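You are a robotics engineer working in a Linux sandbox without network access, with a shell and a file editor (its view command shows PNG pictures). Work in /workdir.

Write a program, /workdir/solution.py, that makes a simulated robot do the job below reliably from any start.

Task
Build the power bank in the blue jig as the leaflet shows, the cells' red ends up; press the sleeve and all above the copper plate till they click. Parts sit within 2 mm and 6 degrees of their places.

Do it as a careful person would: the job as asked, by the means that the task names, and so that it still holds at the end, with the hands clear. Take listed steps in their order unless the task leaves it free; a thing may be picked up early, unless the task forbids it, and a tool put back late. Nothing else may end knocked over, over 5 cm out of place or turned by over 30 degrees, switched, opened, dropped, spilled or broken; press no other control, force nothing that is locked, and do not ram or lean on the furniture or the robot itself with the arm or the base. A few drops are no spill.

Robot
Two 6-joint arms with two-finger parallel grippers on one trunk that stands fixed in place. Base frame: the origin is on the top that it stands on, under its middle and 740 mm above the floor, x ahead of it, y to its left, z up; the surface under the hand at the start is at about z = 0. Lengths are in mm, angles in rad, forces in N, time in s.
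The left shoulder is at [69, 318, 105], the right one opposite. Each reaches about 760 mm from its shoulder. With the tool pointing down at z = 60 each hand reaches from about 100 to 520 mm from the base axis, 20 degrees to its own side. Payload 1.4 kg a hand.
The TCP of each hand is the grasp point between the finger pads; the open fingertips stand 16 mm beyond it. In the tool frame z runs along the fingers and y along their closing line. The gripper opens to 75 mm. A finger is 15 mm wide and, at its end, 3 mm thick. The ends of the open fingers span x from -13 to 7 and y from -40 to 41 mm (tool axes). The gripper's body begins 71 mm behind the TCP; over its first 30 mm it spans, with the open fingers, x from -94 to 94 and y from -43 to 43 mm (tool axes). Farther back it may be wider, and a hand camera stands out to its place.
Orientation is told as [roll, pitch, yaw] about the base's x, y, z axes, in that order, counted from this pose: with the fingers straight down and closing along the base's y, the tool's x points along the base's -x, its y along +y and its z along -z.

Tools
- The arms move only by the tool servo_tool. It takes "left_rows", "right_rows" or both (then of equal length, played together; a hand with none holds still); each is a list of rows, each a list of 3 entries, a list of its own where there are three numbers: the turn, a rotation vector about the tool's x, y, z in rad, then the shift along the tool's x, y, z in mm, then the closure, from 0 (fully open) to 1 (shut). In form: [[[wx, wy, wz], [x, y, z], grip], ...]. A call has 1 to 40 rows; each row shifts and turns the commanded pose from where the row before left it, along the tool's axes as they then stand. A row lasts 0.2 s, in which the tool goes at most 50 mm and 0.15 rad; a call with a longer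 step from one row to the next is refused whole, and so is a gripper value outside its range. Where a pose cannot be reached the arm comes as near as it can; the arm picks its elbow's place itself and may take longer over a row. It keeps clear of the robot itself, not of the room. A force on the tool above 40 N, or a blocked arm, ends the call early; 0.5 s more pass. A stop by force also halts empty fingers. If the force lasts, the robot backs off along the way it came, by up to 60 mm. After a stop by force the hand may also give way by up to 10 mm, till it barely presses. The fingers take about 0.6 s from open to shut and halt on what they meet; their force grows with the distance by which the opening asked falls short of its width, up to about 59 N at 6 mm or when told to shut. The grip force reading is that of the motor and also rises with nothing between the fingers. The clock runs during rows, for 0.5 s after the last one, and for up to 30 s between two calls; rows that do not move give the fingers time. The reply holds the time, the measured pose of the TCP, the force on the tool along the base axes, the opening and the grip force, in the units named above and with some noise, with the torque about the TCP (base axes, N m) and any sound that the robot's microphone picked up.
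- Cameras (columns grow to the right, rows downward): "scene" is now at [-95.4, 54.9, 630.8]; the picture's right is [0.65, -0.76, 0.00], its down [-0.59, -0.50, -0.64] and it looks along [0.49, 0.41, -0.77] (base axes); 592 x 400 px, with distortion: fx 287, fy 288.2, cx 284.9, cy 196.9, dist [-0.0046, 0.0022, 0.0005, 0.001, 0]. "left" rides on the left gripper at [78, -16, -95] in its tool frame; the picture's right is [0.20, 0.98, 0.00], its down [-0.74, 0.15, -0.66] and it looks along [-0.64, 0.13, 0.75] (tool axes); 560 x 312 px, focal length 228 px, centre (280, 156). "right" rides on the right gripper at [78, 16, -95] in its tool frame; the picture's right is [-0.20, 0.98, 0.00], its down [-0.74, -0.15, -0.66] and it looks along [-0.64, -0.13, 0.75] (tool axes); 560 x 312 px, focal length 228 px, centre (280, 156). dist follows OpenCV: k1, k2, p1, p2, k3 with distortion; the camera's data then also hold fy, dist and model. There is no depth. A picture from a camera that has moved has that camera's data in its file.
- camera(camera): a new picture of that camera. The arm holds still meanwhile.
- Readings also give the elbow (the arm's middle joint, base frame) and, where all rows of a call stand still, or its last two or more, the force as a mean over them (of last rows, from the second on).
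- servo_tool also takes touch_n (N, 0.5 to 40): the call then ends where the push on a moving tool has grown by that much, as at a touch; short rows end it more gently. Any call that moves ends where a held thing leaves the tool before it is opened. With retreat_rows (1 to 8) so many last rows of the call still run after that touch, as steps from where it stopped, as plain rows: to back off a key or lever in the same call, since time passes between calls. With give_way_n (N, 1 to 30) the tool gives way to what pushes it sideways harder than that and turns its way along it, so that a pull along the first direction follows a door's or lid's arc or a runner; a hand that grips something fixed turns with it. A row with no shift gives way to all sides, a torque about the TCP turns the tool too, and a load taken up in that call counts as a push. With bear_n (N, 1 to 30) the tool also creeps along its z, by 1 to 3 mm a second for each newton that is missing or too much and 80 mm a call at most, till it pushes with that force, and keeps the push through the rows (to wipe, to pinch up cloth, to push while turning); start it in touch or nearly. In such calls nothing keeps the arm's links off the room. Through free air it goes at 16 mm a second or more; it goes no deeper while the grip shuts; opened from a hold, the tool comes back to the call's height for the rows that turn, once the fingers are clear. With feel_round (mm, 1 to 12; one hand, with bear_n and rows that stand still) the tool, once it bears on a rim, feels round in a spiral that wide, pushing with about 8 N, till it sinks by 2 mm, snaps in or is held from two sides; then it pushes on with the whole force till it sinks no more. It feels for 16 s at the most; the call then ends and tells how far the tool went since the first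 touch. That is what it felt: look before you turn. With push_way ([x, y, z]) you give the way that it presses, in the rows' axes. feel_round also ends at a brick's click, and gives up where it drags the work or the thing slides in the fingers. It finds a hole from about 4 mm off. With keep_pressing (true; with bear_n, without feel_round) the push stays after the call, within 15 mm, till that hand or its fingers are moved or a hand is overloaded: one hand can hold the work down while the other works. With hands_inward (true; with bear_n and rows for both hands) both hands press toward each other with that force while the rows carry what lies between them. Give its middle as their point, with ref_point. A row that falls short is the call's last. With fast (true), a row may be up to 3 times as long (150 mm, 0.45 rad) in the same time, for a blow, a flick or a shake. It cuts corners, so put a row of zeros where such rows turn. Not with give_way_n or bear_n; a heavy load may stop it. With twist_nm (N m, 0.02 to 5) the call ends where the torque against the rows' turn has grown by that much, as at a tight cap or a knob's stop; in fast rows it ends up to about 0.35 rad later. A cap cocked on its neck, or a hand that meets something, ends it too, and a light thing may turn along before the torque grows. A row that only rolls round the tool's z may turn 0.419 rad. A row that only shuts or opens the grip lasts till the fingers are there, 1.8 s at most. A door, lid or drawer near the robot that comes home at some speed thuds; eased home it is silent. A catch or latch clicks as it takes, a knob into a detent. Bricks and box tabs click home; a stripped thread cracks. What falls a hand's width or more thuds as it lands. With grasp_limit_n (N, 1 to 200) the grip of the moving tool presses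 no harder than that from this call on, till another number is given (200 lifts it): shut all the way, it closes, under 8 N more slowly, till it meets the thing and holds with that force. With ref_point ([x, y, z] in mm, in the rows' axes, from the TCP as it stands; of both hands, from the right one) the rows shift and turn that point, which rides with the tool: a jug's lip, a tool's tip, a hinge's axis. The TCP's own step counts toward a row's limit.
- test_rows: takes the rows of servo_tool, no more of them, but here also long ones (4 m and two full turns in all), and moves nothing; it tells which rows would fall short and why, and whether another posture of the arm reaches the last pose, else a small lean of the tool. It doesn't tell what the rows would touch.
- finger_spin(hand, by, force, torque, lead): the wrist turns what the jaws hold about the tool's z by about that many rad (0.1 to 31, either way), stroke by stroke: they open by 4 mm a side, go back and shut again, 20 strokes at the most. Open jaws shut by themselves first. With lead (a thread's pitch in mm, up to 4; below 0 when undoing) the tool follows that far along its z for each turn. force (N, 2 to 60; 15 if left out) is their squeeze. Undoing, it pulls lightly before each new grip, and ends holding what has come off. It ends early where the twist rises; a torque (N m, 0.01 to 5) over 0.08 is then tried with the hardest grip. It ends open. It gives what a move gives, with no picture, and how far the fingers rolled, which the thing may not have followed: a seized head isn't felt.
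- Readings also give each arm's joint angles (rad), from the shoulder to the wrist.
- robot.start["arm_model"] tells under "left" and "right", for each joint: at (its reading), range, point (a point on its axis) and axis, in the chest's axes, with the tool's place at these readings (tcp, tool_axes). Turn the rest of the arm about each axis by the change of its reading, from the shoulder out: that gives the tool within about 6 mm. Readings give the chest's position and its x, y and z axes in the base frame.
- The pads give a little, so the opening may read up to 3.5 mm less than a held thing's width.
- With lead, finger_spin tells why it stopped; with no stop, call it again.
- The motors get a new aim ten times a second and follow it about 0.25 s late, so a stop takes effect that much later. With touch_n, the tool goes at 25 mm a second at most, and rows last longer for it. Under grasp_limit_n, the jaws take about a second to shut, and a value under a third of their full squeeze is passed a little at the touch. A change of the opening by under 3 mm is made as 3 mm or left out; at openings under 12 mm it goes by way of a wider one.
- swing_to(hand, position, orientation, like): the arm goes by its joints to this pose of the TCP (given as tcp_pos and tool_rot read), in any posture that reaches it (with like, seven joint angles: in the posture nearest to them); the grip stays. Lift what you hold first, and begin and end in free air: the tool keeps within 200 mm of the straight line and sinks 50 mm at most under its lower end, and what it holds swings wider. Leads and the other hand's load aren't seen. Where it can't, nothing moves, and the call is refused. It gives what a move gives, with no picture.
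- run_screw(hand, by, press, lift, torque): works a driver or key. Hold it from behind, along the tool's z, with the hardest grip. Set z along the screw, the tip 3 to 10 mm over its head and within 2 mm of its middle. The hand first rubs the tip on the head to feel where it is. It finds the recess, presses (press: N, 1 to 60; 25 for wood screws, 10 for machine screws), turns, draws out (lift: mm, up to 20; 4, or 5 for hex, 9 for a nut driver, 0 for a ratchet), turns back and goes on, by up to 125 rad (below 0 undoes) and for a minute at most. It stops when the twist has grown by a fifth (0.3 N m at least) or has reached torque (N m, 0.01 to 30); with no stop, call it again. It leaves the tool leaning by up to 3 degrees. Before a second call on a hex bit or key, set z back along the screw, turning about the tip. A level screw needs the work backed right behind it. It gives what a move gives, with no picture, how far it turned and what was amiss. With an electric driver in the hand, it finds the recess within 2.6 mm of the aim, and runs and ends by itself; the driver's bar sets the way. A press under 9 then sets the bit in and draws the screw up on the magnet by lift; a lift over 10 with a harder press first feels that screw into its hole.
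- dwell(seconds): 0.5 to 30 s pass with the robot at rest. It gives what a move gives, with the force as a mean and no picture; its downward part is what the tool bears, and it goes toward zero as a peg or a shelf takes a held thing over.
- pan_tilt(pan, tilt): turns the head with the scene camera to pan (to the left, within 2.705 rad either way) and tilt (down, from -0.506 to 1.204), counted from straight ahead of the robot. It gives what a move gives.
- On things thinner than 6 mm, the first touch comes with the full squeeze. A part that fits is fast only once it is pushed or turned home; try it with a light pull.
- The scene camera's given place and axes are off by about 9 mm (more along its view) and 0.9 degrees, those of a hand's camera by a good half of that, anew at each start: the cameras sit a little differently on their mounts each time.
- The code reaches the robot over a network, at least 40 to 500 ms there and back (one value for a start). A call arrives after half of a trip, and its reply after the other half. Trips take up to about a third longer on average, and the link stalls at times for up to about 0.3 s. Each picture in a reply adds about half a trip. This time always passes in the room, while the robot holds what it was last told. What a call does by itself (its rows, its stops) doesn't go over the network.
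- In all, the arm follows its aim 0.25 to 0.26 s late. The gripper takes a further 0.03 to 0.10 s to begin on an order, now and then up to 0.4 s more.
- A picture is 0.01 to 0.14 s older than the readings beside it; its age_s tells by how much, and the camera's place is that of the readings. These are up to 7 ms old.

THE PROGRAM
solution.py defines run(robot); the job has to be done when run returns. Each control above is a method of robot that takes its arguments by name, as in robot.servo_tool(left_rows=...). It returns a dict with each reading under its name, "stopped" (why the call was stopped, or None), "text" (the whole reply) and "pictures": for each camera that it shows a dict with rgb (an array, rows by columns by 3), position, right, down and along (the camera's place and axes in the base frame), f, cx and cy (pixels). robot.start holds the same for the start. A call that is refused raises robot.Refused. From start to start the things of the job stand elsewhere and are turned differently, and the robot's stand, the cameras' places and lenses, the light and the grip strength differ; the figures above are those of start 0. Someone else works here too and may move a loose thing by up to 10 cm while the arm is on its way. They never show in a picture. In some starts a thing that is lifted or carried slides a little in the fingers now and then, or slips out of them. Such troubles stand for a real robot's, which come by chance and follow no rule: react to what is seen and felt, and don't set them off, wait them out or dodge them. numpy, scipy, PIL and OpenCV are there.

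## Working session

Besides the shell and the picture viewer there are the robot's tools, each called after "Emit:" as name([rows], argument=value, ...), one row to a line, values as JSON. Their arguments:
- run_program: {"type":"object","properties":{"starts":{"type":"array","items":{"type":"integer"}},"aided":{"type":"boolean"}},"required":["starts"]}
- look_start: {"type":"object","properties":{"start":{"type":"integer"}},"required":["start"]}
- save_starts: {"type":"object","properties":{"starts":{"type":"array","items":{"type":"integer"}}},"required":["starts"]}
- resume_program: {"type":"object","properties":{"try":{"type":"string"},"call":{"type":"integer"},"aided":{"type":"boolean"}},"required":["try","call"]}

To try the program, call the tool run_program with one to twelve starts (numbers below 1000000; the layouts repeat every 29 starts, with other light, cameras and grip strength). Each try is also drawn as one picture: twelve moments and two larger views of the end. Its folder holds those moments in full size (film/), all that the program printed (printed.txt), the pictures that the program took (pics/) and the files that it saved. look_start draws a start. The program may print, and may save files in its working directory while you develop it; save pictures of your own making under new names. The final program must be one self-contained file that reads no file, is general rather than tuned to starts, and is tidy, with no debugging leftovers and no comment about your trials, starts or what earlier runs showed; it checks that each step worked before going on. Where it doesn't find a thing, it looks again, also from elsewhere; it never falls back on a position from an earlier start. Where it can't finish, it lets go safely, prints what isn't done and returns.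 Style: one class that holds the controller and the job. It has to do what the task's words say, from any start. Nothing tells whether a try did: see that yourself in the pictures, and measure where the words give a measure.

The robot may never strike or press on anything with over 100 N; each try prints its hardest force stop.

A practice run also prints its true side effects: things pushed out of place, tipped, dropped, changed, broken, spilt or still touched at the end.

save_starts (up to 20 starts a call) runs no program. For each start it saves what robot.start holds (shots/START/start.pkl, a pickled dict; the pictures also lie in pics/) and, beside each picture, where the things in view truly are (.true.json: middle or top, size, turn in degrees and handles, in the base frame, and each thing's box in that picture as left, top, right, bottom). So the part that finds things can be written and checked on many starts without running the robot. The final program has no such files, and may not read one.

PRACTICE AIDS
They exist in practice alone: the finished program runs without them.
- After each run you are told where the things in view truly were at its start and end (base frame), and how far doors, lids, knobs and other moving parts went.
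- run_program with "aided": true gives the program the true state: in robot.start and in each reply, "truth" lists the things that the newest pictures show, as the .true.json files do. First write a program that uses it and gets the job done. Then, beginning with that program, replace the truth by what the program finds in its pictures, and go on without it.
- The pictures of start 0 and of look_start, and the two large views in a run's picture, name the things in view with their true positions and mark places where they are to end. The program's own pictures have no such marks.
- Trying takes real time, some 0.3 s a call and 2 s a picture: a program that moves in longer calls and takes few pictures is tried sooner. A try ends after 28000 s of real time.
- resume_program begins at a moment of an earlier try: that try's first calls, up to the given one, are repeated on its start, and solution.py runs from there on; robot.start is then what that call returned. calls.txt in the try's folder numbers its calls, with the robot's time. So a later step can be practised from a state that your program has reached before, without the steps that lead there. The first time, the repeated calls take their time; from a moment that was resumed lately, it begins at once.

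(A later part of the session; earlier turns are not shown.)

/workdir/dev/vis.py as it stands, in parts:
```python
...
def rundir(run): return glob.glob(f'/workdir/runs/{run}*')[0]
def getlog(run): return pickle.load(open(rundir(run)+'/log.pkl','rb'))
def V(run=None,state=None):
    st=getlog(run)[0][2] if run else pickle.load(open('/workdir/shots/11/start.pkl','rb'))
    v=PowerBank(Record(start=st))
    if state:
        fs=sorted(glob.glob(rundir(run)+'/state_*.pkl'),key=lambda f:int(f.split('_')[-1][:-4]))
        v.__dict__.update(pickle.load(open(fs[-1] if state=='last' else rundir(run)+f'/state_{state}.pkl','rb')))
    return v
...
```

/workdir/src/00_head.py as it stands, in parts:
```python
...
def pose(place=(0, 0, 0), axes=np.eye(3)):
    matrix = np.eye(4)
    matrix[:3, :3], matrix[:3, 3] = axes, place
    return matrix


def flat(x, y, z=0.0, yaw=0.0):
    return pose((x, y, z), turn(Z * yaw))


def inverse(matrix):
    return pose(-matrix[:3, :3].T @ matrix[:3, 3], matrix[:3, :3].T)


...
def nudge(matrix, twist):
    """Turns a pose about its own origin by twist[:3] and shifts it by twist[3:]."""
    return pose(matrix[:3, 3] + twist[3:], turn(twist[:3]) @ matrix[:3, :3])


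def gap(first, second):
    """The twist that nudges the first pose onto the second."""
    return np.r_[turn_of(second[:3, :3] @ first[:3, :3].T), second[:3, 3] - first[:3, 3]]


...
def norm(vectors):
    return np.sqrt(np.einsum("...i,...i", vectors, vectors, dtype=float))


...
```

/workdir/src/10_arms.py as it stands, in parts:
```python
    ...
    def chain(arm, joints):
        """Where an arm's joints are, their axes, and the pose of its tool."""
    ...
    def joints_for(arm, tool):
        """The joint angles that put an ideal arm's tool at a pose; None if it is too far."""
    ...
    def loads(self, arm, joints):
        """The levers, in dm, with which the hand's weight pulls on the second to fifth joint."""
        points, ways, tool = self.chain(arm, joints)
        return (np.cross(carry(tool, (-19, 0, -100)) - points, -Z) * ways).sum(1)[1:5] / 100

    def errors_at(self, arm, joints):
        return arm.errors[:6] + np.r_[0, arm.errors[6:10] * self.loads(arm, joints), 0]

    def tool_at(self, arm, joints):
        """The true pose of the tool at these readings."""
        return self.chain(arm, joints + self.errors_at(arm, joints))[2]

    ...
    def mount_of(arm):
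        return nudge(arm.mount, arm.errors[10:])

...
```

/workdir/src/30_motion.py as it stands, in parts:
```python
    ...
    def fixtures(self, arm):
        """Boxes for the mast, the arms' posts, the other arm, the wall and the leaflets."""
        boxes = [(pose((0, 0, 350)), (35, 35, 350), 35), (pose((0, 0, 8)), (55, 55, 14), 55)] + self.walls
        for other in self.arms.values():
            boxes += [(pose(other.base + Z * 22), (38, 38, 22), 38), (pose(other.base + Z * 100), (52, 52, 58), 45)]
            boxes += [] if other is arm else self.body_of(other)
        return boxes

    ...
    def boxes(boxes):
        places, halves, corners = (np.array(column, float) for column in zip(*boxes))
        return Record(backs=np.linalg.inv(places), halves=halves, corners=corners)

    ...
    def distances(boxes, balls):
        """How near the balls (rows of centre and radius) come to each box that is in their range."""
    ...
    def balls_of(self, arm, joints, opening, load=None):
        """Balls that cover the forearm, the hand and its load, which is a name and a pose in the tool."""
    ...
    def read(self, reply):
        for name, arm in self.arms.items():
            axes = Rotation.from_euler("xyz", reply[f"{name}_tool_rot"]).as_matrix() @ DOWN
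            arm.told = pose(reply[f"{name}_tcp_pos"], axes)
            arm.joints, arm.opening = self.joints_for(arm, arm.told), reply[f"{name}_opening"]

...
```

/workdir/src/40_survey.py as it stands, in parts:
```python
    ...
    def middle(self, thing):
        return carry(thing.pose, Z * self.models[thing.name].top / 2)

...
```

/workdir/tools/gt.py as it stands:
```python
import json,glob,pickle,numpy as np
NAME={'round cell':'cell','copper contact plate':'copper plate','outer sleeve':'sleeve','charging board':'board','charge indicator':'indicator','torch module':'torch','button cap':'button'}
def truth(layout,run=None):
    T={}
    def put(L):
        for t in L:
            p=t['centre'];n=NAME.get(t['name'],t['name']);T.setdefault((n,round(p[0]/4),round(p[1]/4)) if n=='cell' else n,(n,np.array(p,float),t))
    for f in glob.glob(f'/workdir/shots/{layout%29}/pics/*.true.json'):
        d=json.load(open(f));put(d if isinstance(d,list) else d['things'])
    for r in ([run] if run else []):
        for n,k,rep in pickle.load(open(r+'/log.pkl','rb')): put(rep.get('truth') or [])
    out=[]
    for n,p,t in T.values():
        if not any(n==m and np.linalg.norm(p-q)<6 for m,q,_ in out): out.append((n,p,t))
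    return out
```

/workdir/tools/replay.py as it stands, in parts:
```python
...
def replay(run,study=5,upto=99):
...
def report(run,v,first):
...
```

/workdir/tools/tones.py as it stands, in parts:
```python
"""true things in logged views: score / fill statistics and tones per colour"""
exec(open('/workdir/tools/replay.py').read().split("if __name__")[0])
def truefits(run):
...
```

Emit:
run_program(starts=[29,31,48,54], aided=true)

```text
start 29: the program ran to its end; ended at 134 s after 51 calls; force stops 0; side effects: none; picture: runs/012_start29/film.png
truly, at the start (base frame, mm): bottom cap middle [365.0, 407.0, 5.0], turned -87.0 degrees; spring plate middle [271.0, 270.0, 18.0], turned -92.0 degrees; cell frame middle [366.0, 498.0, 38.0], turned 179.0 degrees; round cell middle [440.0, 686.0, 33.0], turned 8.0 degrees; round cell middle [390.0, 658.0, 33.0], turned -31.0 degrees; round cell middle [96.0, 573.0, 33.0], turned 85.0 degrees; round cell middle [151.0, 509.0, 33.0], turned -12.0 degrees; round cell middle [399.0, 610.0, 33.0], turned -20.0 degrees; round cell middle [347.0, 594.0, 33.0], turned 9.0 degrees; round cell middle [120.0, 746.0, 33.0], turned 31.0 degrees; copper contact plate middle [349.0, 267.0, 21.0], turned -92.0 degrees; outer sleeve middle [462.0, 578.0, 33.0], turned -82.0 degrees; charging board middle [427.0, 265.0, 21.0], turned -92.0 degrees; charge indicator middle [159.0, 454.0, 6.0], turned 107.0 degrees; torch module middle [491.0, 117.0, 6.0], turned -108.0 degrees; button cap middle [115.0, 164.0, 5.0], turned -119.0 degrees
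truly, at the end (base frame, mm): bottom cap middle [365.0, 407.0, 5.0], turned -87.0 degrees; spring plate middle [271.0, 270.0, 18.0], turned -92.0 degrees; copper contact plate middle [349.0, 267.0, 21.0], turned -92.0 degrees; charging board middle [427.0, 265.0, 21.0], turned -92.0 degrees; charge indicator middle [159.0, 454.0, 6.0], turned 107.0 degrees; torch module middle [491.0, 117.0, 6.0], turned -108.0 degrees; button cap middle [115.0, 164.0, 5.0], turned -119.0 degrees; top cap middle [454.0, 402.0, 13.0], turned -85.0 degrees; port cover middle [423.0, 170.0, 20.0], turned -92.0 degrees; circuit parts rest middle [348.0, 232.0, 8.0], turned -92.0 degrees; keypad circuit board middle [398.0, -5.0, 17.0], turned -90.0 degrees; rubber keymat middle [318.0, 32.0, 18.0], turned -90.0 degrees; housing parts rest middle [320.0, -5.0, 8.0], turned -90.0 degrees; power bank leaflet middle [621.0, 330.0, 133.0], turned -92.0 degrees; display module middle [318.0, -44.0, 18.0], turned -90.0 degrees; front housing middle [240.0, -5.0, 20.0], turned -90.0 degrees

start 31: the program ran to its end; ended at 322 s after 114 calls; force stops 0; side effects: none; picture: runs/012_start31/film.png
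truly, at the start (base frame, mm): bottom cap middle [337.0, 18.0, 5.0], turned -94.0 degrees; spring plate middle [242.0, -183.0, 18.0], turned -84.0 degrees; cell frame middle [357.0, 307.0, 38.0], turned 88.0 degrees; round cell middle [347.0, 193.0, 33.0], turned 12.0 degrees; round cell middle [139.0, -66.0, 33.0], turned -118.0 degrees; round cell middle [98.0, 138.0, 33.0], turned 143.0 degrees; round cell middle [167.0, 326.0, 33.0], turned -171.0 degrees; round cell middle [427.0, 268.0, 33.0], turned -83.0 degrees; round cell middle [390.0, 166.0, 33.0], turned -14.0 degrees; round cell middle [349.0, 147.0, 33.0], turned -80.0 degrees; round cell middle [190.0, -36.0, 33.0], turned 170.0 degrees; copper contact plate middle [319.0, -175.0, 21.0], turned -84.0 degrees; outer sleeve middle [460.0, 175.0, 33.0], turned -90.0 degrees; charging board middle [397.0, -167.0, 21.0], turned -84.0 degrees; charge indicator middle [171.0, -191.0, 6.0], turned 48.0 degrees; torch module middle [330.0, -83.0, 6.0], turned -32.0 degrees
truly, at the end (base frame, mm): bottom cap middle [337.0, 18.0, 5.0], turned -94.0 degrees; spring plate middle [242.0, -183.0, 18.0], turned -84.0 degrees; cell frame middle [357.0, 307.0, 38.0], turned 88.0 degrees; round cell middle [347.0, 193.0, 33.0], turned 12.0 degrees; round cell middle [139.0, -66.0, 33.0], turned -118.0 degrees; round cell middle [98.0, 138.0, 33.0], turned 143.0 degrees; round cell middle [167.0, 326.0, 33.0], turned -171.0 degrees; round cell middle [427.0, 268.0, 33.0], turned -83.0 degrees; round cell middle [390.0, 166.0, 33.0], turned -14.0 degrees; round cell middle [349.0, 147.0, 33.0], turned -80.0 degrees; round cell middle [190.0, -36.0, 33.0], turned 170.0 degrees; copper contact plate middle [319.0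, -175.0, 21.0], turned -84.0 degrees; outer sleeve middle [460.0, 175.0, 33.0], turned -90.0 degrees; charging board middle [397.0, -167.0, 21.0], turned -84.0 degrees; charge indicator middle [171.0, -191.0, 6.0], turned 48.0 degrees; torch module middle [330.0, -83.0, 6.0], turned -32.0 degrees

start 48: the program ran to its end; ended at 331 s after 119 calls; force stops 1, the hardest at 40 N; side effects: none; picture: runs/012_start48/film.png
truly, at the start (base frame, mm): bottom cap middle [357.0, 129.0, 5.0], turned 113.0 degrees; spring plate middle [269.0, -41.0, 18.0], turned -90.0 degrees; cell frame middle [452.0, 223.0, 38.0], turned -81.0 degrees; round cell middle [76.0, 91.0, 33.0], turned 98.0 degrees; round cell middle [194.0, 32.0, 33.0], turned -21.0 degrees; round cell middle [210.0, 464.0, 33.0], turned 8.0 degrees; round cell middle [205.0, 124.0, 33.0], turned 86.0 degrees; round cell middle [468.0, 302.0, 33.0], turned 148.0 degrees; round cell middle [122.0, 12.0, 33.0], turned 49.0 degrees; round cell middle [67.0, 454.0, 9.0], turned -4.0 degrees; round cell middle [380.0, 282.0, 33.0], turned 27.0 degrees; copper contact plate middle [347.0, -41.0, 21.0], turned -90.0 degrees; outer sleeve middle [438.0, 430.0, 33.0], turned 115.0 degrees; charging board middle [425.0, -40.0, 21.0], turned -90.0 degrees; charge indicator middle [347.0, 36.0, 6.0], turned 114.0 degrees; torch module middle [396.0, -178.0, 6.0], turned 1.0 degrees
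truly, at the end (base frame, mm): bottom cap middle [357.0, 129.0, 5.0], turned 113.0 degrees; spring plate middle [269.0, -41.0, 18.0], turned -90.0 degrees; cell frame middle [452.0, 223.0, 38.0], turned -81.0 degrees; round cell middle [76.0, 91.0, 33.0], turned 98.0 degrees; round cell middle [194.0, 32.0, 33.0], turned -21.0 degrees; round cell middle [210.0, 464.0, 33.0], turned 8.0 degrees; round cell middle [205.0, 124.0, 33.0], turned 86.0 degrees; round cell middle [468.0, 302.0, 33.0], turned 148.0 degrees; round cell middle [122.0, 12.0, 33.0], turned 49.0 degrees; round cell middle [67.0, 454.0, 9.0], turned -4.0 degrees; round cell middle [380.0, 282.0, 33.0], turned 27.0 degrees; copper contact plate middle [347.0, -41.0, 21.0], turned -90.0 degrees; outer sleeve middle [438.0, 430.0, 33.0], turned 115.0 degrees; charging board middle [425.0, -40.0, 21.0], turned -90.0 degrees; charge indicator middle [347.0, 36.0, 6.0], turned 114.0 degrees; top cap middle [471.0, 109.0, 13.0], turned -86.0 degrees

start 54: the program ran to its end; ended at 284 s after 102 calls; force stops 0; side effects: none; picture: runs/012_start54/film.png
truly, at the start (base frame, mm): bottom cap middle [299.0, -164.0, 5.0], turned -80.0 degrees; spring plate middle [181.0, -325.0, 18.0], turned -84.0 degrees; cell frame middle [373.0, 117.0, 38.0], turned 93.0 degrees; round cell middle [107.0, 60.0, 33.0], turned -165.0 degrees; round cell middle [150.0, -118.0, 33.0], turned -81.0 degrees; round cell middle [441.0, -322.0, 33.0], turned 118.0 degrees; round cell middle [425.0, -26.0, 33.0], turned -158.0 degrees; round cell middle [22.0, 87.0, 33.0], turned -74.0 degrees; round cell middle [142.0, 210.0, 33.0], turned 16.0 degrees; round cell middle [242.0, -57.0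, 33.0], turned -175.0 degrees; round cell middle [116.0, -183.0, 33.0], turned 38.0 degrees; copper contact plate middle [259.0, -317.0, 21.0], turned -84.0 degrees; outer sleeve middle [310.0, 211.0, 33.0], turned 0.0 degrees; charging board middle [336.0, -309.0, 21.0], turned -84.0 degrees; button cap middle [133.0, -9.0, 5.0], turned -170.0 degrees; top cap middle [408.0, -121.0, 13.0], turned -106.0 degrees
truly, at the end (base frame, mm): bottom cap middle [299.0, -164.0, 5.0], turned -80.0 degrees; spring plate middle [181.0, -325.0, 18.0], turned -84.0 degrees; cell frame middle [373.0, 117.0, 38.0], turned 93.0 degrees; round cell middle [107.0, 60.0, 33.0], turned -165.0 degrees; round cell middle [150.0, -118.0, 33.0], turned -81.0 degrees; round cell middle [441.0, -322.0, 33.0], turned 118.0 degrees; round cell middle [425.0, -26.0, 33.0], turned -158.0 degrees; round cell middle [22.0, 87.0, 33.0], turned -74.0 degrees; round cell middle [142.0, 210.0, 33.0], turned 16.0 degrees; round cell middle [242.0, -57.0, 33.0], turned -175.0 degrees; round cell middle [116.0, -183.0, 33.0], turned 38.0 degrees; copper contact plate middle [259.0, -317.0, 21.0], turned -84.0 degrees; outer sleeve middle [310.0, 211.0, 33.0], turned 0.0 degrees; charging board middle [336.0, -309.0, 21.0], turned -84.0 degrees; button cap middle [133.0, -9.0, 5.0], turned -170.0 degrees; top cap middle [408.0, -121.0, 13.0], turned -106.0 degrees
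```

```bash
cd /workdir && cat > tools/rep.py <<'E'
"""rep.py run... : the things in a run's last state against the truth"""
args=__import__('sys').argv[1:];__import__('sys').argv=['x']
exec(open('/workdir/tools/replay.py').read())
for run in args:
    v=V(run,'last');report(run,v,None)
    for a in v.arms.values(): print('   ERR',np.degrees(a.errors[:13]),a.errors[13:])
E
python tools/rep.py 012_start29 012_start31 012_start48 012_start54; for s in 29 31 48 54; do echo == $s; grep -E "^explore|MARK|anchor|rack |   #.*(n=)" runs/012_start$s/log.txt | cut -c1-170 | awk 'NR<4 || NR%4==0 || /MARK|anchor|rack|n=/'; done
```

```text
gauge deg 0.60 scale 1.008 at mast [-6.   -0.95]
012_start29 complete at None missing [] err mean [ 0.14 -0.22  0.24] sd [0.82 1.07 1.96] max [2.29 3.46 6.69] cpu 1
     indicator proof 0.52 tilt 26/0 yaw -59/107.0
     button proof 0.59 tilt 0/90 yaw 11/-119.0
     extra torch [376. 472.   1.] 0.21 up 0.0
     extra port cover [ 93. 290.  20.] 0.21 up 1.0
     extra port cover [105. 325.  20.] 0.39 up 1.0
     extra torch [ 38. 205.   9.] 0.09 up 0.0
     extra torch [583. 549.   9.] 0.05 up 0.0
   ERR [-1.18 -0.   -0.23  1.95 -1.92 -3.93  0.06 -0.    0.5   0.45 -0.31  0.19 -0.45] [ 4.45 -0.25  7.55]
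   ERR [ 0.44  0.    1.15 -1.77 -1.58 -0.62  0.    0.04  0.57  0.2  -0.16  0.02  0.35] [ 1.47 -7.1  -4.42]
gauge deg 0.98 scale 1.003 at mast [ 3.69 -1.39]
012_start31 complete at None missing ['button'] err mean [ 0.    0.   -0.15] sd [0.42 0.57 1.13] max [0.99 0.96 3.59] cpu 1
     MISS button [ 472.68 -143.83    5.  ] tilt 90
     extra port cover [ 100. -277.   18.] 0.40 up 1.0
   ERR [-0.64  0.24 -0.89  0.84  1.11  0.27  0.04  0.15  0.69  1.13  0.56  0.39  0.32] [ 3.06 -1.42  0.56]
   ERR [ 0.92 -1.99  0.63 -2.19 -1.09  1.82  0.34 -0.11  0.46  0.61 -0.41  0.29 -0.58] [ 2.92 -4.15  2.69]
gauge deg -2.43 scale 1.007 at mast [-21.92   3.19]
012_start48 complete at None missing [] err mean [-0.    0.   -0.36] sd [0.43 0.64 0.69] max [0.93 1.93 1.68] cpu 1
     extra port cover [417. 229.  17.] 0.16 up 1.0
   ERR [ 2.61 -0.37  0.17  1.45  0.5  -2.27  0.08  0.04  0.46  0.59 -0.14  0.05  0.59] [-1.69  1.53  9.7 ]
   ERR [-3.58 -0.88  2.04  8.78 -2.41 -2.34  0.26 -0.02  0.41  0.67 -0.26 -0.23 -0.26] [ 4.77  3.55 -3.28]
gauge deg 0.23 scale 1.002 at mast [-0.15  4.04]
012_start54 complete at None missing [] err mean [ 0.09 -0.09 -0.17] sd [0.72 0.95 1.26] max [1.68 2.38 4.22] cpu 1
     button proof 0.87 tilt 0/90 yaw 29/-170.0
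     extra port cover [  98. -236.   18.] 0.13 up 1.0
     extra indicator [336. 267.  10.] 0.00 up 0.0
   ERR [-2.44 -0.46  0.79  2.61 -2.12 -3.16  0.12 -0.13  0.06  1.01  0.02  0.12  0.03] [-2.46  4.19  5.51]
   ERR [-0.49 -0.68 -0.64  0.37 -2.36  4.11  0.28  0.1   0.54  0.49 -0.59 -0.23 -0.48] [ 6.15 -5.31  1.71]
== 29
explore left 252.22 726.97 ['cell', 'sleeve', 'board', 'button', 'torch', 'top cap', 'port cover'] [('cell', 0.08), ('top cap', 0.36), ('torch', 0.11), ('port cover', 0.0
explore left 297.36 690.89 ['cell', 'sleeve', 'board', 'torch', 'top cap', 'port cover'] [('cell', 0.08), ('top cap', 0.36), ('torch', 0.11), ('port cover', 0.07), ('cell
explore left 195.8 646.93 ['cell', 'sleeve', 'board', 'torch', 'port cover'] [('cell', 0.08), ('port cover', 0.15), ('cell', 0.27), ('torch', 0.21), ('port cover', 0.21),
explore left 266.06 584.6 ['cell', 'sleeve', 'board', 'torch', 'port cover'] [('cell', 0.08), ('port cover', 0.07), ('torch', 0.21), ('port cover', 0.21), ('port cover', 
explore left 123.13 362.05 ['cell', 'sleeve', 'board', 'torch', 'port cover'] [('port cover', 0.04), ('torch', 0.21), ('port cover', 0.21), ('port cover', 0.39), ('torch'
explore left 68.83 250.83 ['torch'] [('torch', 0.21), ('torch', 0.09), ('torch', 0.05), ('torch', 0.15)]
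anchor 0.6 [-0.24  0.2  -0.62  5.18 -7.29  3.66]
anchor 0.64 [ 0.03  0.42 -0.64  1.57 -1.12  7.98]
rack 0.24 0.17 [213.05 599.51   0.03]
== MARK 51 end cpu 36 wall 172
== 31
explore left 211.96 677.54 ['spring plate', 'cell frame', 'cell', 'sleeve', 'copper plate', 'board', 'button', 'indicator', 'top cap', 'port cover'] [('cell', 0.41), ('in
explore left 138.77 610.13 ['spring plate', 'cell frame', 'cell', 'sleeve', 'copper plate', 'board', 'button', 'indicator', 'top cap', 'port cover'] [('indicator', 0.43),
explore left 198.11 555.47 ['cell frame', 'cell', 'sleeve', 'copper plate', 'board', 'button', 'indicator', 'top cap', 'port cover'] [('indicator', 0.43), ('indicator', 0
explore right 189.28 505.41 ['cell frame', 'cell', 'sleeve', 'copper plate', 'board', 'button', 'indicator', 'top cap', 'port cover'] [('indicator', 0.27), ('indicator', 
explore left 295.56 339.64 ['cell', 'sleeve', 'board', 'button', 'top cap'] [('cell', 0.46), ('cell', 0.49), ('cell', 0.37)]
explore left 42.92 266.45 ['board', 'button'] []
explore right 13.52 151.58 ['board', 'button'] []
explore left 8.81 103.18 ['board', 'button'] []
explore left 7.73 79.0 ['board', 'button'] []
explore left 2.66 59.38 ['board', 'button'] []
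explore right 1.3 48.73 ['board', 'button'] []
explore left 1.02 42.82 ['board', 'button'] []
explore left 2.35 39.55 ['button'] []
anchor 0.55 [ -0.02  -0.01  -0.59  -3.02   2.15 -16.33]
anchor 0.56 [ -0.01  -0.07  -0.6   -2.3    1.65 -13.54]
rack 0.7 0.7 [261.14 198.71   0.21]
== MARK 114 end cpu 62 wall 421
== 48
explore left 274.59 696.38 ['cell frame', 'cell', 'sleeve', 'board', 'button', 'torch', 'top cap', 'port cover'] [('cell', 0.03), ('cell', 0.15), ('port cover', 0.0), ('t
explore left 155.4 622.25 ['cell', 'sleeve', 'board', 'button', 'torch', 'top cap', 'port cover'] [('port cover', 0.16), ('torch', 0.07), ('port cover', 0.11), ('board', 
explore left 145.7 571.53 ['cell', 'sleeve', 'button', 'torch', 'top cap', 'port cover'] [('port cover', 0.16), ('torch', 0.07), ('port cover', 0.11), ('sleeve', 0.11), (
explore left 105.67 534.08 ['cell', 'sleeve', 'button', 'torch', 'top cap', 'port cover'] [('port cover', 0.01), ('torch', 0.07), ('port cover', 0.11), ('sleeve', 0.29), 
explore left 135.31 389.02 ['cell', 'button', 'torch', 'port cover'] [('port cover', 0.16), ('torch', 0.07), ('port cover', 0.04), ('cell', 0.28), ('cell', 0.06)]
explore left 72.89 288.02 ['cell', 'torch', 'port cover'] [('cell', 0.44), ('port cover', 0.14)]
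explore left 60.62 204.81 ['cell', 'torch'] [('torch', 0.35)]
explore left 12.18 144.53 ['cell'] []
explore right 14.85 102.34 ['cell'] []
explore left 7.59 73.67 ['cell'] []
explore right 4.12 55.51 ['cell'] []
   #100 r n=14 {} pos [453.8, 145.8, 159.2] F [2.7, 1.4, -5.5] op 75.1 stopped in row 14 (right hand): the force on the tool passed its limit at 40 N (the readings are fr
   #101 r n=17 {} pos [250.2, -317.3, 451.7] F [-2.4, -3.8, 6.2] op 75.1  {'stops so far': '1, the hardest at 40 N'}
   #102 l n=15 {} pos [52.2, 149.6, 108.9] F [-0.8, -2.3, 1.9] op 75.1  {'stops so far': '1, the hardest at 40 N'}
   #104 r n=1 {} pos [262.8, -298.0, 469.2] F [0.5, -1.6, 2.5] op 75.1  {'stops so far': '1, the hardest at 40 N'}
   #105 l n=14 {} pos [451.6, 182.8, 123.6] F [-4.9, 2.6, -2.0] op 75.1  {'stops so far': '1, the hardest at 40 N'}
explore left 1.81 46.92 ['cell'] []
   #107 l n=17 {} pos [265.4, 295.8, 455.7] F [0.2, -3.8, -2.6] op 75.1  {'stops so far': '1, the hardest at 40 N'}
   #108 r n=15 {} pos [26.9, -61.7, 125.9] F [1.6, 2.0, 3.0] op 75.1  {'stops so far': '1, the hardest at 40 N'}
   #110 r n=15 {} pos [261.5, -306.0, 446.2] F [0.3, 1.1, -8.7] op 75.1  {'stops so far': '1, the hardest at 40 N'}
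   #111 l n=14 {} pos [167.5, 418.6, 132.8] F [0.1, -0.3, 1.7] op 75.1  {'stops so far': '1, the hardest at 40 N'}
   #113 r n=1 {} pos [262.6, -300.8, 459.8] F [-0.7, -2.1, -2.3] op 75.1  {'stops so far': '1, the hardest at 40 N'}
   #114 l n=22 {} pos [458.9, 420.4, 104.4] F [10.8, 3.9, 3.1] op 75.1  {'stops so far': '1, the hardest at 40 N'}
   #116 l n=15 {} pos [439.3, 413.6, 134.4] F [4.4, 0.0, 1.9] op 75.1  {'stops so far': '1, the hardest at 40 N'}
   #118 l n=4 {} pos [473.0, 311.6, 120.1] F [10.7, 0.5, 3.8] op 75.1  {'stops so far': '1, the hardest at 40 N'}
anchor 0.57 [-0.22 -0.26  2.29 11.85 15.52 10.09]
anchor 0.57 [-0.48 -0.36  2.4  18.77 16.32 11.02]
rack 0.75 0.75 [252.06 288.17   0.16]
== MARK 119 end cpu 57 wall 414
== 54
explore right 225.38 657.23 ['spring plate', 'cell frame', 'cell', 'sleeve', 'copper plate', 'board', 'torch', 'indicator', 'port cover'] [('copper plate', 0.4), ('port c
explore right 179.34 594.61 ['spring plate', 'cell frame', 'cell', 'sleeve', 'copper plate', 'torch', 'indicator'] [('copper plate', 0.35), ('spring plate', 0.21)]
explore right 98.69 532.78 ['cell frame', 'cell', 'sleeve', 'torch', 'indicator'] [('torch', 0.17)]
explore right 158.25 494.9 ['cell frame', 'cell', 'sleeve', 'torch', 'indicator'] [('indicator', 0.11), ('torch', 0.41)]
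explore right 51.74 341.73 ['cell', 'sleeve', 'indicator'] [('indicator', 0.24), ('sleeve', 0.41)]
explore right 68.79 252.22 ['cell', 'sleeve', 'indicator'] [('indicator', 0.24), ('sleeve', 0.49), ('cell', 0.5), ('cell', 0.14)]
explore left 30.99 218.15 ['cell', 'indicator'] [('indicator', 0.34)]
explore right 26.98 163.65 ['cell'] []
explore right 38.17 100.43 ['cell'] [('cell', 0.07)]
explore left 7.17 85.41 ['cell'] []
explore left 3.47 69.98 ['cell'] []
anchor 0.62 [-0.72 -0.5  -0.17  0.94 -7.6   7.04]
anchor 0.62 [-0.45 -0.32  0.05 -1.27 -7.35  3.05]
rack 0.77 0.77 [211.06  50.34   0.15]
== MARK 102 end cpu 57 wall 365
```

```bash
cd /workdir && grep -n -B3 -A3 "#100 " runs/012_start48/log.txt | cut -c1-600; python - <<'E'
exec(open('/workdir/dev/vis.py').read())
run='012_start48';v=V(run,'last');L=getlog(run)
r=L[100][2];print(r['text'][:900]);v.read(r);a=v.arms['right'];print(a.joints,v.tool_at(a,a.joints)[:3,3]);P,_,_=v.chain(a,a.joints+v.errors_at(a,a.joints));print(P)
print([(p[:3,3].round(),h) for p,h,c in v.walls]);print('left',v.arms['left'].joints)
B=v.balls_of(a,a.joints,75)
for b in v.fixtures(a): print(b[0][:3,3].round(),v.distances(v.boxes([b]),B).min().round())
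for s in v.sightings:
    if any(x.thing and x.thing.name=='foot' for x in s.seen) or s.arm is a: print('MIS',s.arm.name,[(x.thing.name[:6] if x.thing else 'F',round(x.misfit)) for x in s.seen])
E
grep foot runs/012_start48/log.txt
```

```text
490-  guess cell [(0.7, array([75., 92.,  9.]), 0.0), (0.22, array([ 71., 100.,   1.]), 1.0)]
491-   #99 PIC 45 right
492-explore right 3.43 52.07 ['cell'] []
493:   #100 r n=14 {} pos [453.8, 145.8, 159.2] F [2.7, 1.4, -5.5] op 75.1 stopped in row 14 (right hand): the force on the tool passed its limit at 40 N (the readings are from after the stop); the commanded pose is now the measured one {'stops so far': '1, the hardest at 40 N'}
494-   #101 r n=17 {} pos [250.2, -317.3, 451.7] F [-2.4, -3.8, 6.2] op 75.1  {'stops so far': '1, the hardest at 40 N'}
495-   #102 l n=15 {} pos [52.2, 149.6, 108.9] F [-0.8, -2.3, 1.9] op 75.1  {'stops so far': '1, the hardest at 40 N'}
496-   #103 PIC 46 left
clock: 287.0
left_tcp_pos: [267.2, 300.2, 459.8]
left_tool_rot: [-0.014, -1.243, 0.018]
left_force: [-0.3, 0.1, -0.4]
left_moment: [0.03, -0.02, -0.06]
left_opening: 75.1
left_gripper_force: 0.0
left_joint angles: [0.002, -0.45, 0.0, 1.049, 1.3, 1.574, 0.005]
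left_elbow: [-35.1, 299.8, 342.9]
right_tcp_pos: [453.8, 145.8, 159.2]
right_tool_rot: [0.573, 0.162, -0.777]
right_force: [2.7, 1.4, -5.5]
right_moment: [-0.11, 0.12, 0.04]
right_opening: 75.1
right_gripper_force: 0.0
right_joint angles: [0.726, 0.906, 0.0, 0.564, 1.103, 1.396, 1.6]
right_elbow: [230.0, -148.9, 267.9]
right joints allow a turn about the tool's z of: [0.349, -0.175]
chest position: [-0.1, -0.0, 105.0]
chest axes: [[1.0, 0.0, 0.0], [0.0, 1.0, 0.0], [0.0, 0.0, 1.0]]
head pan, tilt: [-0.449, 0.948]
stops so far: 1, the hardest at 40 N
stopped in row 14 (right hand): the force on the tool passed its limit at 40 N (the r
[0.73 0.9  0.57 1.1  1.4  1.6 ] [446.33 100.93 128.36]
[[  60.   -300.    105.  ]
 [  75.76 -287.68  105.  ]
 [ 239.81 -159.42  267.27]
 [ 429.94  -10.77  340.6 ]
 [ 450.99    5.69  271.59]
 [ 450.99    5.69  271.59]]
[(array([   0., 1180.,    0.]), (2000, 500, 2000)), (array([ 589., -502.,   93.]), (60, np.float64(204.0), 200)), (array([631.,  72.,  93.]), (60, np.float64(202.0), 200))]
left [ 0.   -0.45  1.05  1.3   1.57  0.01]
[  0.   0. 350.] 99.0
[0. 0. 8.] 99.0
[   0. 1180.    0.] 99.0
[ 589. -502.   93.] 99.0
[631.  72.  93.] 99.0
[ 60. 300.  22.] 99.0
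[ 60. 300. 100.] 99.0
[ 22. 302. 224.] 99.0
[  8. 302. 460.] 99.0
[ 87. 299. 565.] 99.0
[142. 297. 519.] 99.0
[142. 301. 417.] 99.0
[247. 294. 484.] 99.0
[  60. -300.   22.] 99.0
[  60. -300.  100.] 99.0
MIS right [('F', 2), ('jig', 1), ('spring', 2), ('copper', 0), ('cell', 3), ('indica', 7), ('board', 7)]
MIS right [('F', 1), ('jig', 2), ('bottom', 2), ('spring', 1), ('copper', 2), ('cell', 4), ('cell', 3), ('indica', 1), ('button', 1)]
MIS right [('F', 2), ('jig', 3), ('bottom', 5), ('spring', 0), ('cell', 4), ('indica', 2), ('button', 1)]
MIS right [('F', 1), ('jig', 6), ('bottom', 20), ('spring', 2), ('copper', 4), ('cell', 4), ('cell', 4), ('indica', 1), ('board', 12)]
MIS right [('F', 2), ('jig', 4), ('bottom', 6), ('spring', 5), ('cell', 4), ('cell', 4), ('indica', 7), ('cell f', 3)]
MIS left [('F', 4), ('jig', 4), ('foot', 728), ('bottom', 19), ('spring', 3), ('cell', 4), ('cell', 3), ('copper', 2), ('indica', 14), ('board', 9)]
MIS left [('jig', 3), ('foot', 1691), ('cell', 1), ('cell', 2)]
MIS left [('foot', 666), ('spring', 1), ('cell', 2), ('cell', 3), ('cell', 11)]
MIS left [('foot', 1984), ('cell', 1), ('cell', 3), ('cell', 1)]
MIS left [('foot', 808), ('cell', 1), ('cell', 5)]
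MIS right [('bottom', 2), ('cell f', 1), ('board', 3), ('top ca', 2), ('cell', 6)]
MIS left [('foot', 1866)]
MIS right [('torch', 6)]
MIS right [('cell', 2341)]
MIS right [('foot', 7425)]
MIS left [('foot', 929), ('cell', 0)]
  sight foot 2 0.82 0.99 0.82 0.4 [-2.33 -5.39  3.7  -0.01]
  sight foot 2 0.84 1.0 0.84 0.39 [-1.42 -5.75  2.5   1.11]
  sight foot 2 0.83 1.0 0.83 0.42 [-2.37 -8.47  1.42 -1.24]
  sight foot 2 0.78 0.99 0.77 0.49 [-1.66 -8.49  1.52 -1.51]
  sight foot 3 0.23 0.82 0.17 0.41 [ -2.77 -20.1   -5.81   0.39]
  sight foot 2 0.81 1.0 0.81 0.43 [ -2.15 -10.22   2.2   -0.03]
  sight foot 2 0.8 1.0 0.8 0.31 [ -3.44 -10.91   1.99  -0.15]
  sight foot 3 0.08 0.78 0.05 0.41 [ -3.55 -28.43   3.9   -0.01]
  sight foot 3 0.82 1.0 0.82 0.25 [ -2.58 -29.13   4.52  -0.53]
  sight foot 2 0.83 1.0 0.83 0.18 [-1.79 -8.07  4.84 -0.28]
[('jig', [244.0, 103.0, 7.0], 1.0), ('foot', [60.0, 300.0, 2.0], 1.0), ('foot', [60.0, -300.0, 1.0], 1.0), ('cell', [190.0, 120.0, 32.0], 0.92), ('cell', [175.0, 27.0, 33.0], 0.87), ('cell', [373.0, 270.0, 32.0], 1.0), ('bottom cap', [343.0, 118.0, 5.0], 1.0), ('port cover', [417.0, 229.0, 17.0], 0.16), ('spring plate', [247.0, -49.0, 18.0], 1.0), ('copper plate', [326.0, -52.0, 21.0], 1.0), ('indicator', [329.0, 25.0, 6.0], 1.0), ('cell frame', [442.0, 209.0, 36.0], 1.0), ('board', [404.0, -55.0, 21.0], 1.0), ('sleeve', [437.0, 416.0, 33.0], 1.0), ('cell', [209.0, 461.0, 33.0], 1.0), ('cell', [64.0, 458.0, 9.0], 1.0), ('top cap', [457.0, 92.0, 12.0], 1.0), ('cell', [59.0, 91.0, 33.0], 0.84), ('button', [168.0, -150.0, 4.0], 0.7), ('port cover', [399.0, -151.0, 20.0], 1.0), ('torch', [368.0, -193.0, 7.0], 0.68), ('cell', [102.0, 10.0, 33.0], 0.65), ('cell', [462.0, 287.0, 32.0], 0.85), ('rack', [252.0, 288.0, 10.0], 1.0), ('tray', [324.0, -87.0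, 4.0], 1.0)]
```

```bash
cd /workdir && cat > tools/jerr.py <<'E'
"""per view joint errors, with the map moved onto the truth"""
exec(open('/workdir/dev/vis.py').read());exec(open('/workdir/tools/gt.py').read())
for run in sys.argv[1:]:
    v=V(run,'last');T=truth(int(rundir(run).split('start')[-1]),rundir(run))
    A=[(v.middle(x)[:2],p[:2]) for n,p,t in T for x in v.things if x.name==n and x.proof>.4 and norm(v.middle(x)-p)<35]
    a,b=np.array([a for a,b in A]),np.array([b for a,b in A]);M=cv2.estimateAffinePartial2D(np.float32(a),np.float32(b),ransacReprojThreshold=3)[0];th=np.arctan2(M[1,0],M[0,0])
    for t in v.things:
        if t.name!='foot': t.pose=flat(*(M@np.r_[t.pose[:2,3],1]),t.pose[2,3],th)@pose(axes=t.pose[:3,:3])
    for h,arm in v.arms.items():
        print(run,h,np.degrees(arm.errors[:10]))
        for s in v.sightings:
            S=[x for x in s.seen if x.thing and x.thing.name!='button']
            if s.arm is not arm or not any(v.models[x.thing.name].radius>30 for x in S): continue
            cam=v.tool_at(arm,s.joints)@v.mount_of(arm)
            for it in range(6):
                N=np.eye(6)*1e-6;g=np.zeros(6)
                for x in S:
                    pl=cam@x.local;sh=np.eye(6);sh[3:,:3]=np.cross(pl[:3,3]-cam[:3,3],np.eye(3));r=gap(pl,x.thing.pose);w=x.weight/(1+(it>2)*(r@x.weight@r)/15)
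                    N+=sh.T@w@sh;g+=sh.T@w@r
                cam=nudge(cam,np.linalg.solve(N,g))
            q=v.joints_for(arm,cam@inverse(v.mount_of(arm)))
            print('  q',s.joints,' err',np.degrees(q-s.joints),' load',v.loads(arm,s.joints),len(S))
E
python tools/jerr.py 012_start48
```

```text
012_start48 left [ 2.61 -0.37  0.17  1.45  0.5  -2.27  0.08  0.04  0.46  0.59]
  q [ 0.44 -0.55  2.22  1.18  1.25 -1.6 ]  err [-0.82  1.46 -0.53  1.19  0.33 -3.55]  load [ 1.54  2.92  0.43 -0.03] 5
  q [ 1.09 -0.18  1.97  1.29  1.73 -1.26]  err [-0.86  0.9  -0.36  1.09  0.66 -3.27]  load [ 2.07  2.53  0.01 -0.34] 9
  q [ 1.14 -0.35  2.13  1.16  1.87  1.1 ]  err [-1.08  0.83 -0.24  0.93  0.78 -3.81]  load [1.79 2.69 0.17 0.02] 5
  q [0.82 0.27 1.61 1.44 1.6  0.35]  err [-0.53  1.43 -1.57  1.43  1.   -3.01]  load [ 2.74  2.03 -0.49  0.06] 10
  q [ 0.72 -0.62  2.01  1.41  1.44  1.22]  err [-1.39  1.29 -0.24  0.94  0.63 -3.8 ]  load [1.14 2.68 0.38 0.3 ] 4
  q [ 0.11 -0.05  1.87  1.03  1.78  1.03]  err [ 0.39  1.28 -1.09  1.32  0.46 -2.34]  load [2.67 2.8  0.28 0.07] 5
  q [0.68 0.44 1.42 0.67 1.6  0.63]  err [-0.4   0.93 -0.98  1.66  0.61 -2.82]  load [4.27 3.16 0.64 0.11] 2
  q [-0.28  0.5   1.2   1.29  1.55 -0.57]  err [ 0.86  1.24 -1.83  2.02  0.53 -1.47]  load [ 3.78  2.52  0.01 -0.12] 3
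  q [-0.82 -0.16  2.    1.27  1.47  0.35]  err [ 1.93  0.51 -0.22  0.96  0.38 -0.58]  load [ 1.92  2.33 -0.19  0.15] 3
  q [-1.07 -0.36  2.04  1.23  1.43  0.4 ]  err [ 2.42 -0.1   0.39  0.88  0.8  -0.12]  load [1.67 2.6  0.1  0.18] 3
  q [-0.04  0.36  1.31  1.24  1.54 -0.39]  err [ 0.49  1.24 -1.64  1.81  0.43 -1.82]  load [ 3.52  2.6   0.11 -0.07] 4
  q [ 1.22 -0.19  1.98  1.39  1.47 -1.54]  err [-1.28  0.89 -0.23  1.31  0.87 -3.42]  load [ 1.96  2.46 -0.06 -0.18] 5
  q [ 1.55 -0.43  2.06  1.33  1.68  1.61]  err [-3.14  0.36  0.41  1.06 -0.   -5.53]  load [1.65 2.75 0.27 0.17] 4
  q [ 1.23  0.57  1.05  1.35  1.32 -0.32]  err [-0.76  0.68 -0.7   2.05  0.81 -3.15]  load [3.91 2.49 0.01 0.09] 3
  q [0.42 0.02 1.83 1.24 1.59 1.32]  err [-0.33  1.39 -1.34  1.58  0.66 -2.88]  load [2.58 2.52 0.   0.23] 4
  q [-0.    0.22  1.54  1.33  1.65  1.12]  err [ 0.29  1.27 -1.55  1.59  0.38 -2.19]  load [ 3.06  2.47 -0.04  0.17] 5
  q [ 0.93  0.79  0.82  1.09  1.6  -0.12]  err [-0.27  2.69 -4.48  4.18  0.49 -2.81]  load [ 4.73  2.85  0.38 -0.04] 3
  q [0.9  0.6  1.12 0.92 1.48 1.4 ]  err [-0.55  1.97 -2.64  3.17  0.37 -3.02]  load [4.64 3.14 0.63 0.27] 6
  q [-1.47 -0.12  2.    1.31  1.46  0.86]  err [2.64 0.12 0.37 1.   0.71 0.32]  load [ 1.97  2.29 -0.22  0.26] 3
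  q [1.08 0.85 0.67 1.22 1.82 1.12]  err [-0.36  1.77 -2.35  2.54  0.6  -3.03]  load [4.86 2.87 0.46 0.05] 6
  q [-0.42  0.41  1.4   1.1   1.41 -1.59]  err [ 1.    1.05 -1.33  1.97  0.74 -1.25]  load [ 3.91  2.86  0.34 -0.14] 1
  q [ 0.08 -0.02  1.92  1.25  1.56  0.69]  err [ 0.06  1.42 -1.24  1.16  0.44 -2.32]  load [ 2.26  2.32 -0.2   0.16] 6
  q [0.11 0.42 1.4  1.14 1.41 1.45]  err [ 0.11  0.92 -1.21  1.52  0.72 -2.25]  load [3.81 2.74 0.22 0.34] 4
  q [-2.21 -0.16  2.05  1.31  1.55  1.01]  err [ 1.39 -1.86  1.55  1.67  0.45 -0.19]  load [ 1.87  2.3  -0.22  0.23] 1
  q [-0.54  0.16  1.72  1.    1.34 -0.36]  err [ 1.14  0.58 -0.69  1.36  0.78 -0.78]  load [3.08 2.67 0.15 0.06] 3
  q [ 1.53 -0.62  2.3   1.22  1.71  0.98]  err [-3.52 -0.    0.52  0.91 -0.15 -6.25]  load [1.17 2.7  0.19 0.11] 2
  q [ 0.43  0.57  1.11  1.41  1.67 -1.14]  err [ 0.09  1.29 -1.79  1.83  0.29 -2.52]  load [ 3.89  2.47 -0.04 -0.29] 5
  q [-0.36 -0.47  2.19  1.36  1.79 -1.05]  err [ 2.24  1.65 -0.64  1.12  0.14 -0.06]  load [ 1.28  2.46 -0.05 -0.35] 2
  q [-0.32  0.46  1.32  1.2   1.74  1.28]  err [ 0.46  0.95 -1.23  1.8   0.28 -2.06]  load [3.85 2.68 0.15 0.12] 2
  q [-0.2   0.58  1.04  1.41  1.75 -0.17]  err [ 0.81  2.08 -3.09  2.86  0.66 -1.3 ]  load [ 3.82  2.38 -0.09 -0.16] 2
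  q [-0.04  0.69  0.89  1.47  1.45 -0.32]  err [ 0.39  2.17 -3.51  2.84  0.48 -2.  ]  load [ 4.03  2.34 -0.12  0.  ] 4
012_start48 right [-3.58 -0.88  2.04  8.78 -2.41 -2.34  0.26 -0.02  0.41  0.67]
  q [ 1.12 -0.03  1.75  1.02  1.54 -0.71]  err [-6.87  3.92 -1.97  9.33 -3.91 -7.7 ]  load [ 2.81  2.9   0.39 -0.13] 6
  q [1.11 0.35 1.3  1.22 1.54 1.58]  err [-6.    4.2  -3.55 10.83 -2.75 -7.28]  load [3.76 2.86 0.37 0.26] 7
  q [ 1.32  0.56  0.94  1.43  1.88 -1.2 ]  err [-5.21  2.53 -1.19  8.6  -2.58 -6.77]  load [ 3.98  2.59  0.19 -0.42] 5
  q [ 1.14 -0.01  1.81  0.72  1.63  0.7 ]  err [-6.85  3.63 -1.71  9.06 -5.17 -7.44]  load [3.16 3.2  0.67 0.1 ] 8
  q [ 1.03  0.64  0.92  1.32  1.43 -1.61]  err [-4.31  6.24 -7.83 13.29 -2.5  -5.75]  load [ 4.41  2.83  0.39 -0.15] 7
  q [1.02 0.74 0.86 0.98 1.89 0.76]  err [ -4.27   7.63 -10.79  13.53  -3.84  -5.45]  load [ 4.85  3.08  0.61 -0.04] 5
  q [ 1.64 -0.34  2.11  1.07  1.71  1.16]  err [ -9.78  -1.1    2.38   8.47  -3.43 -11.19]  load [1.97 2.84 0.32 0.13] 1
```

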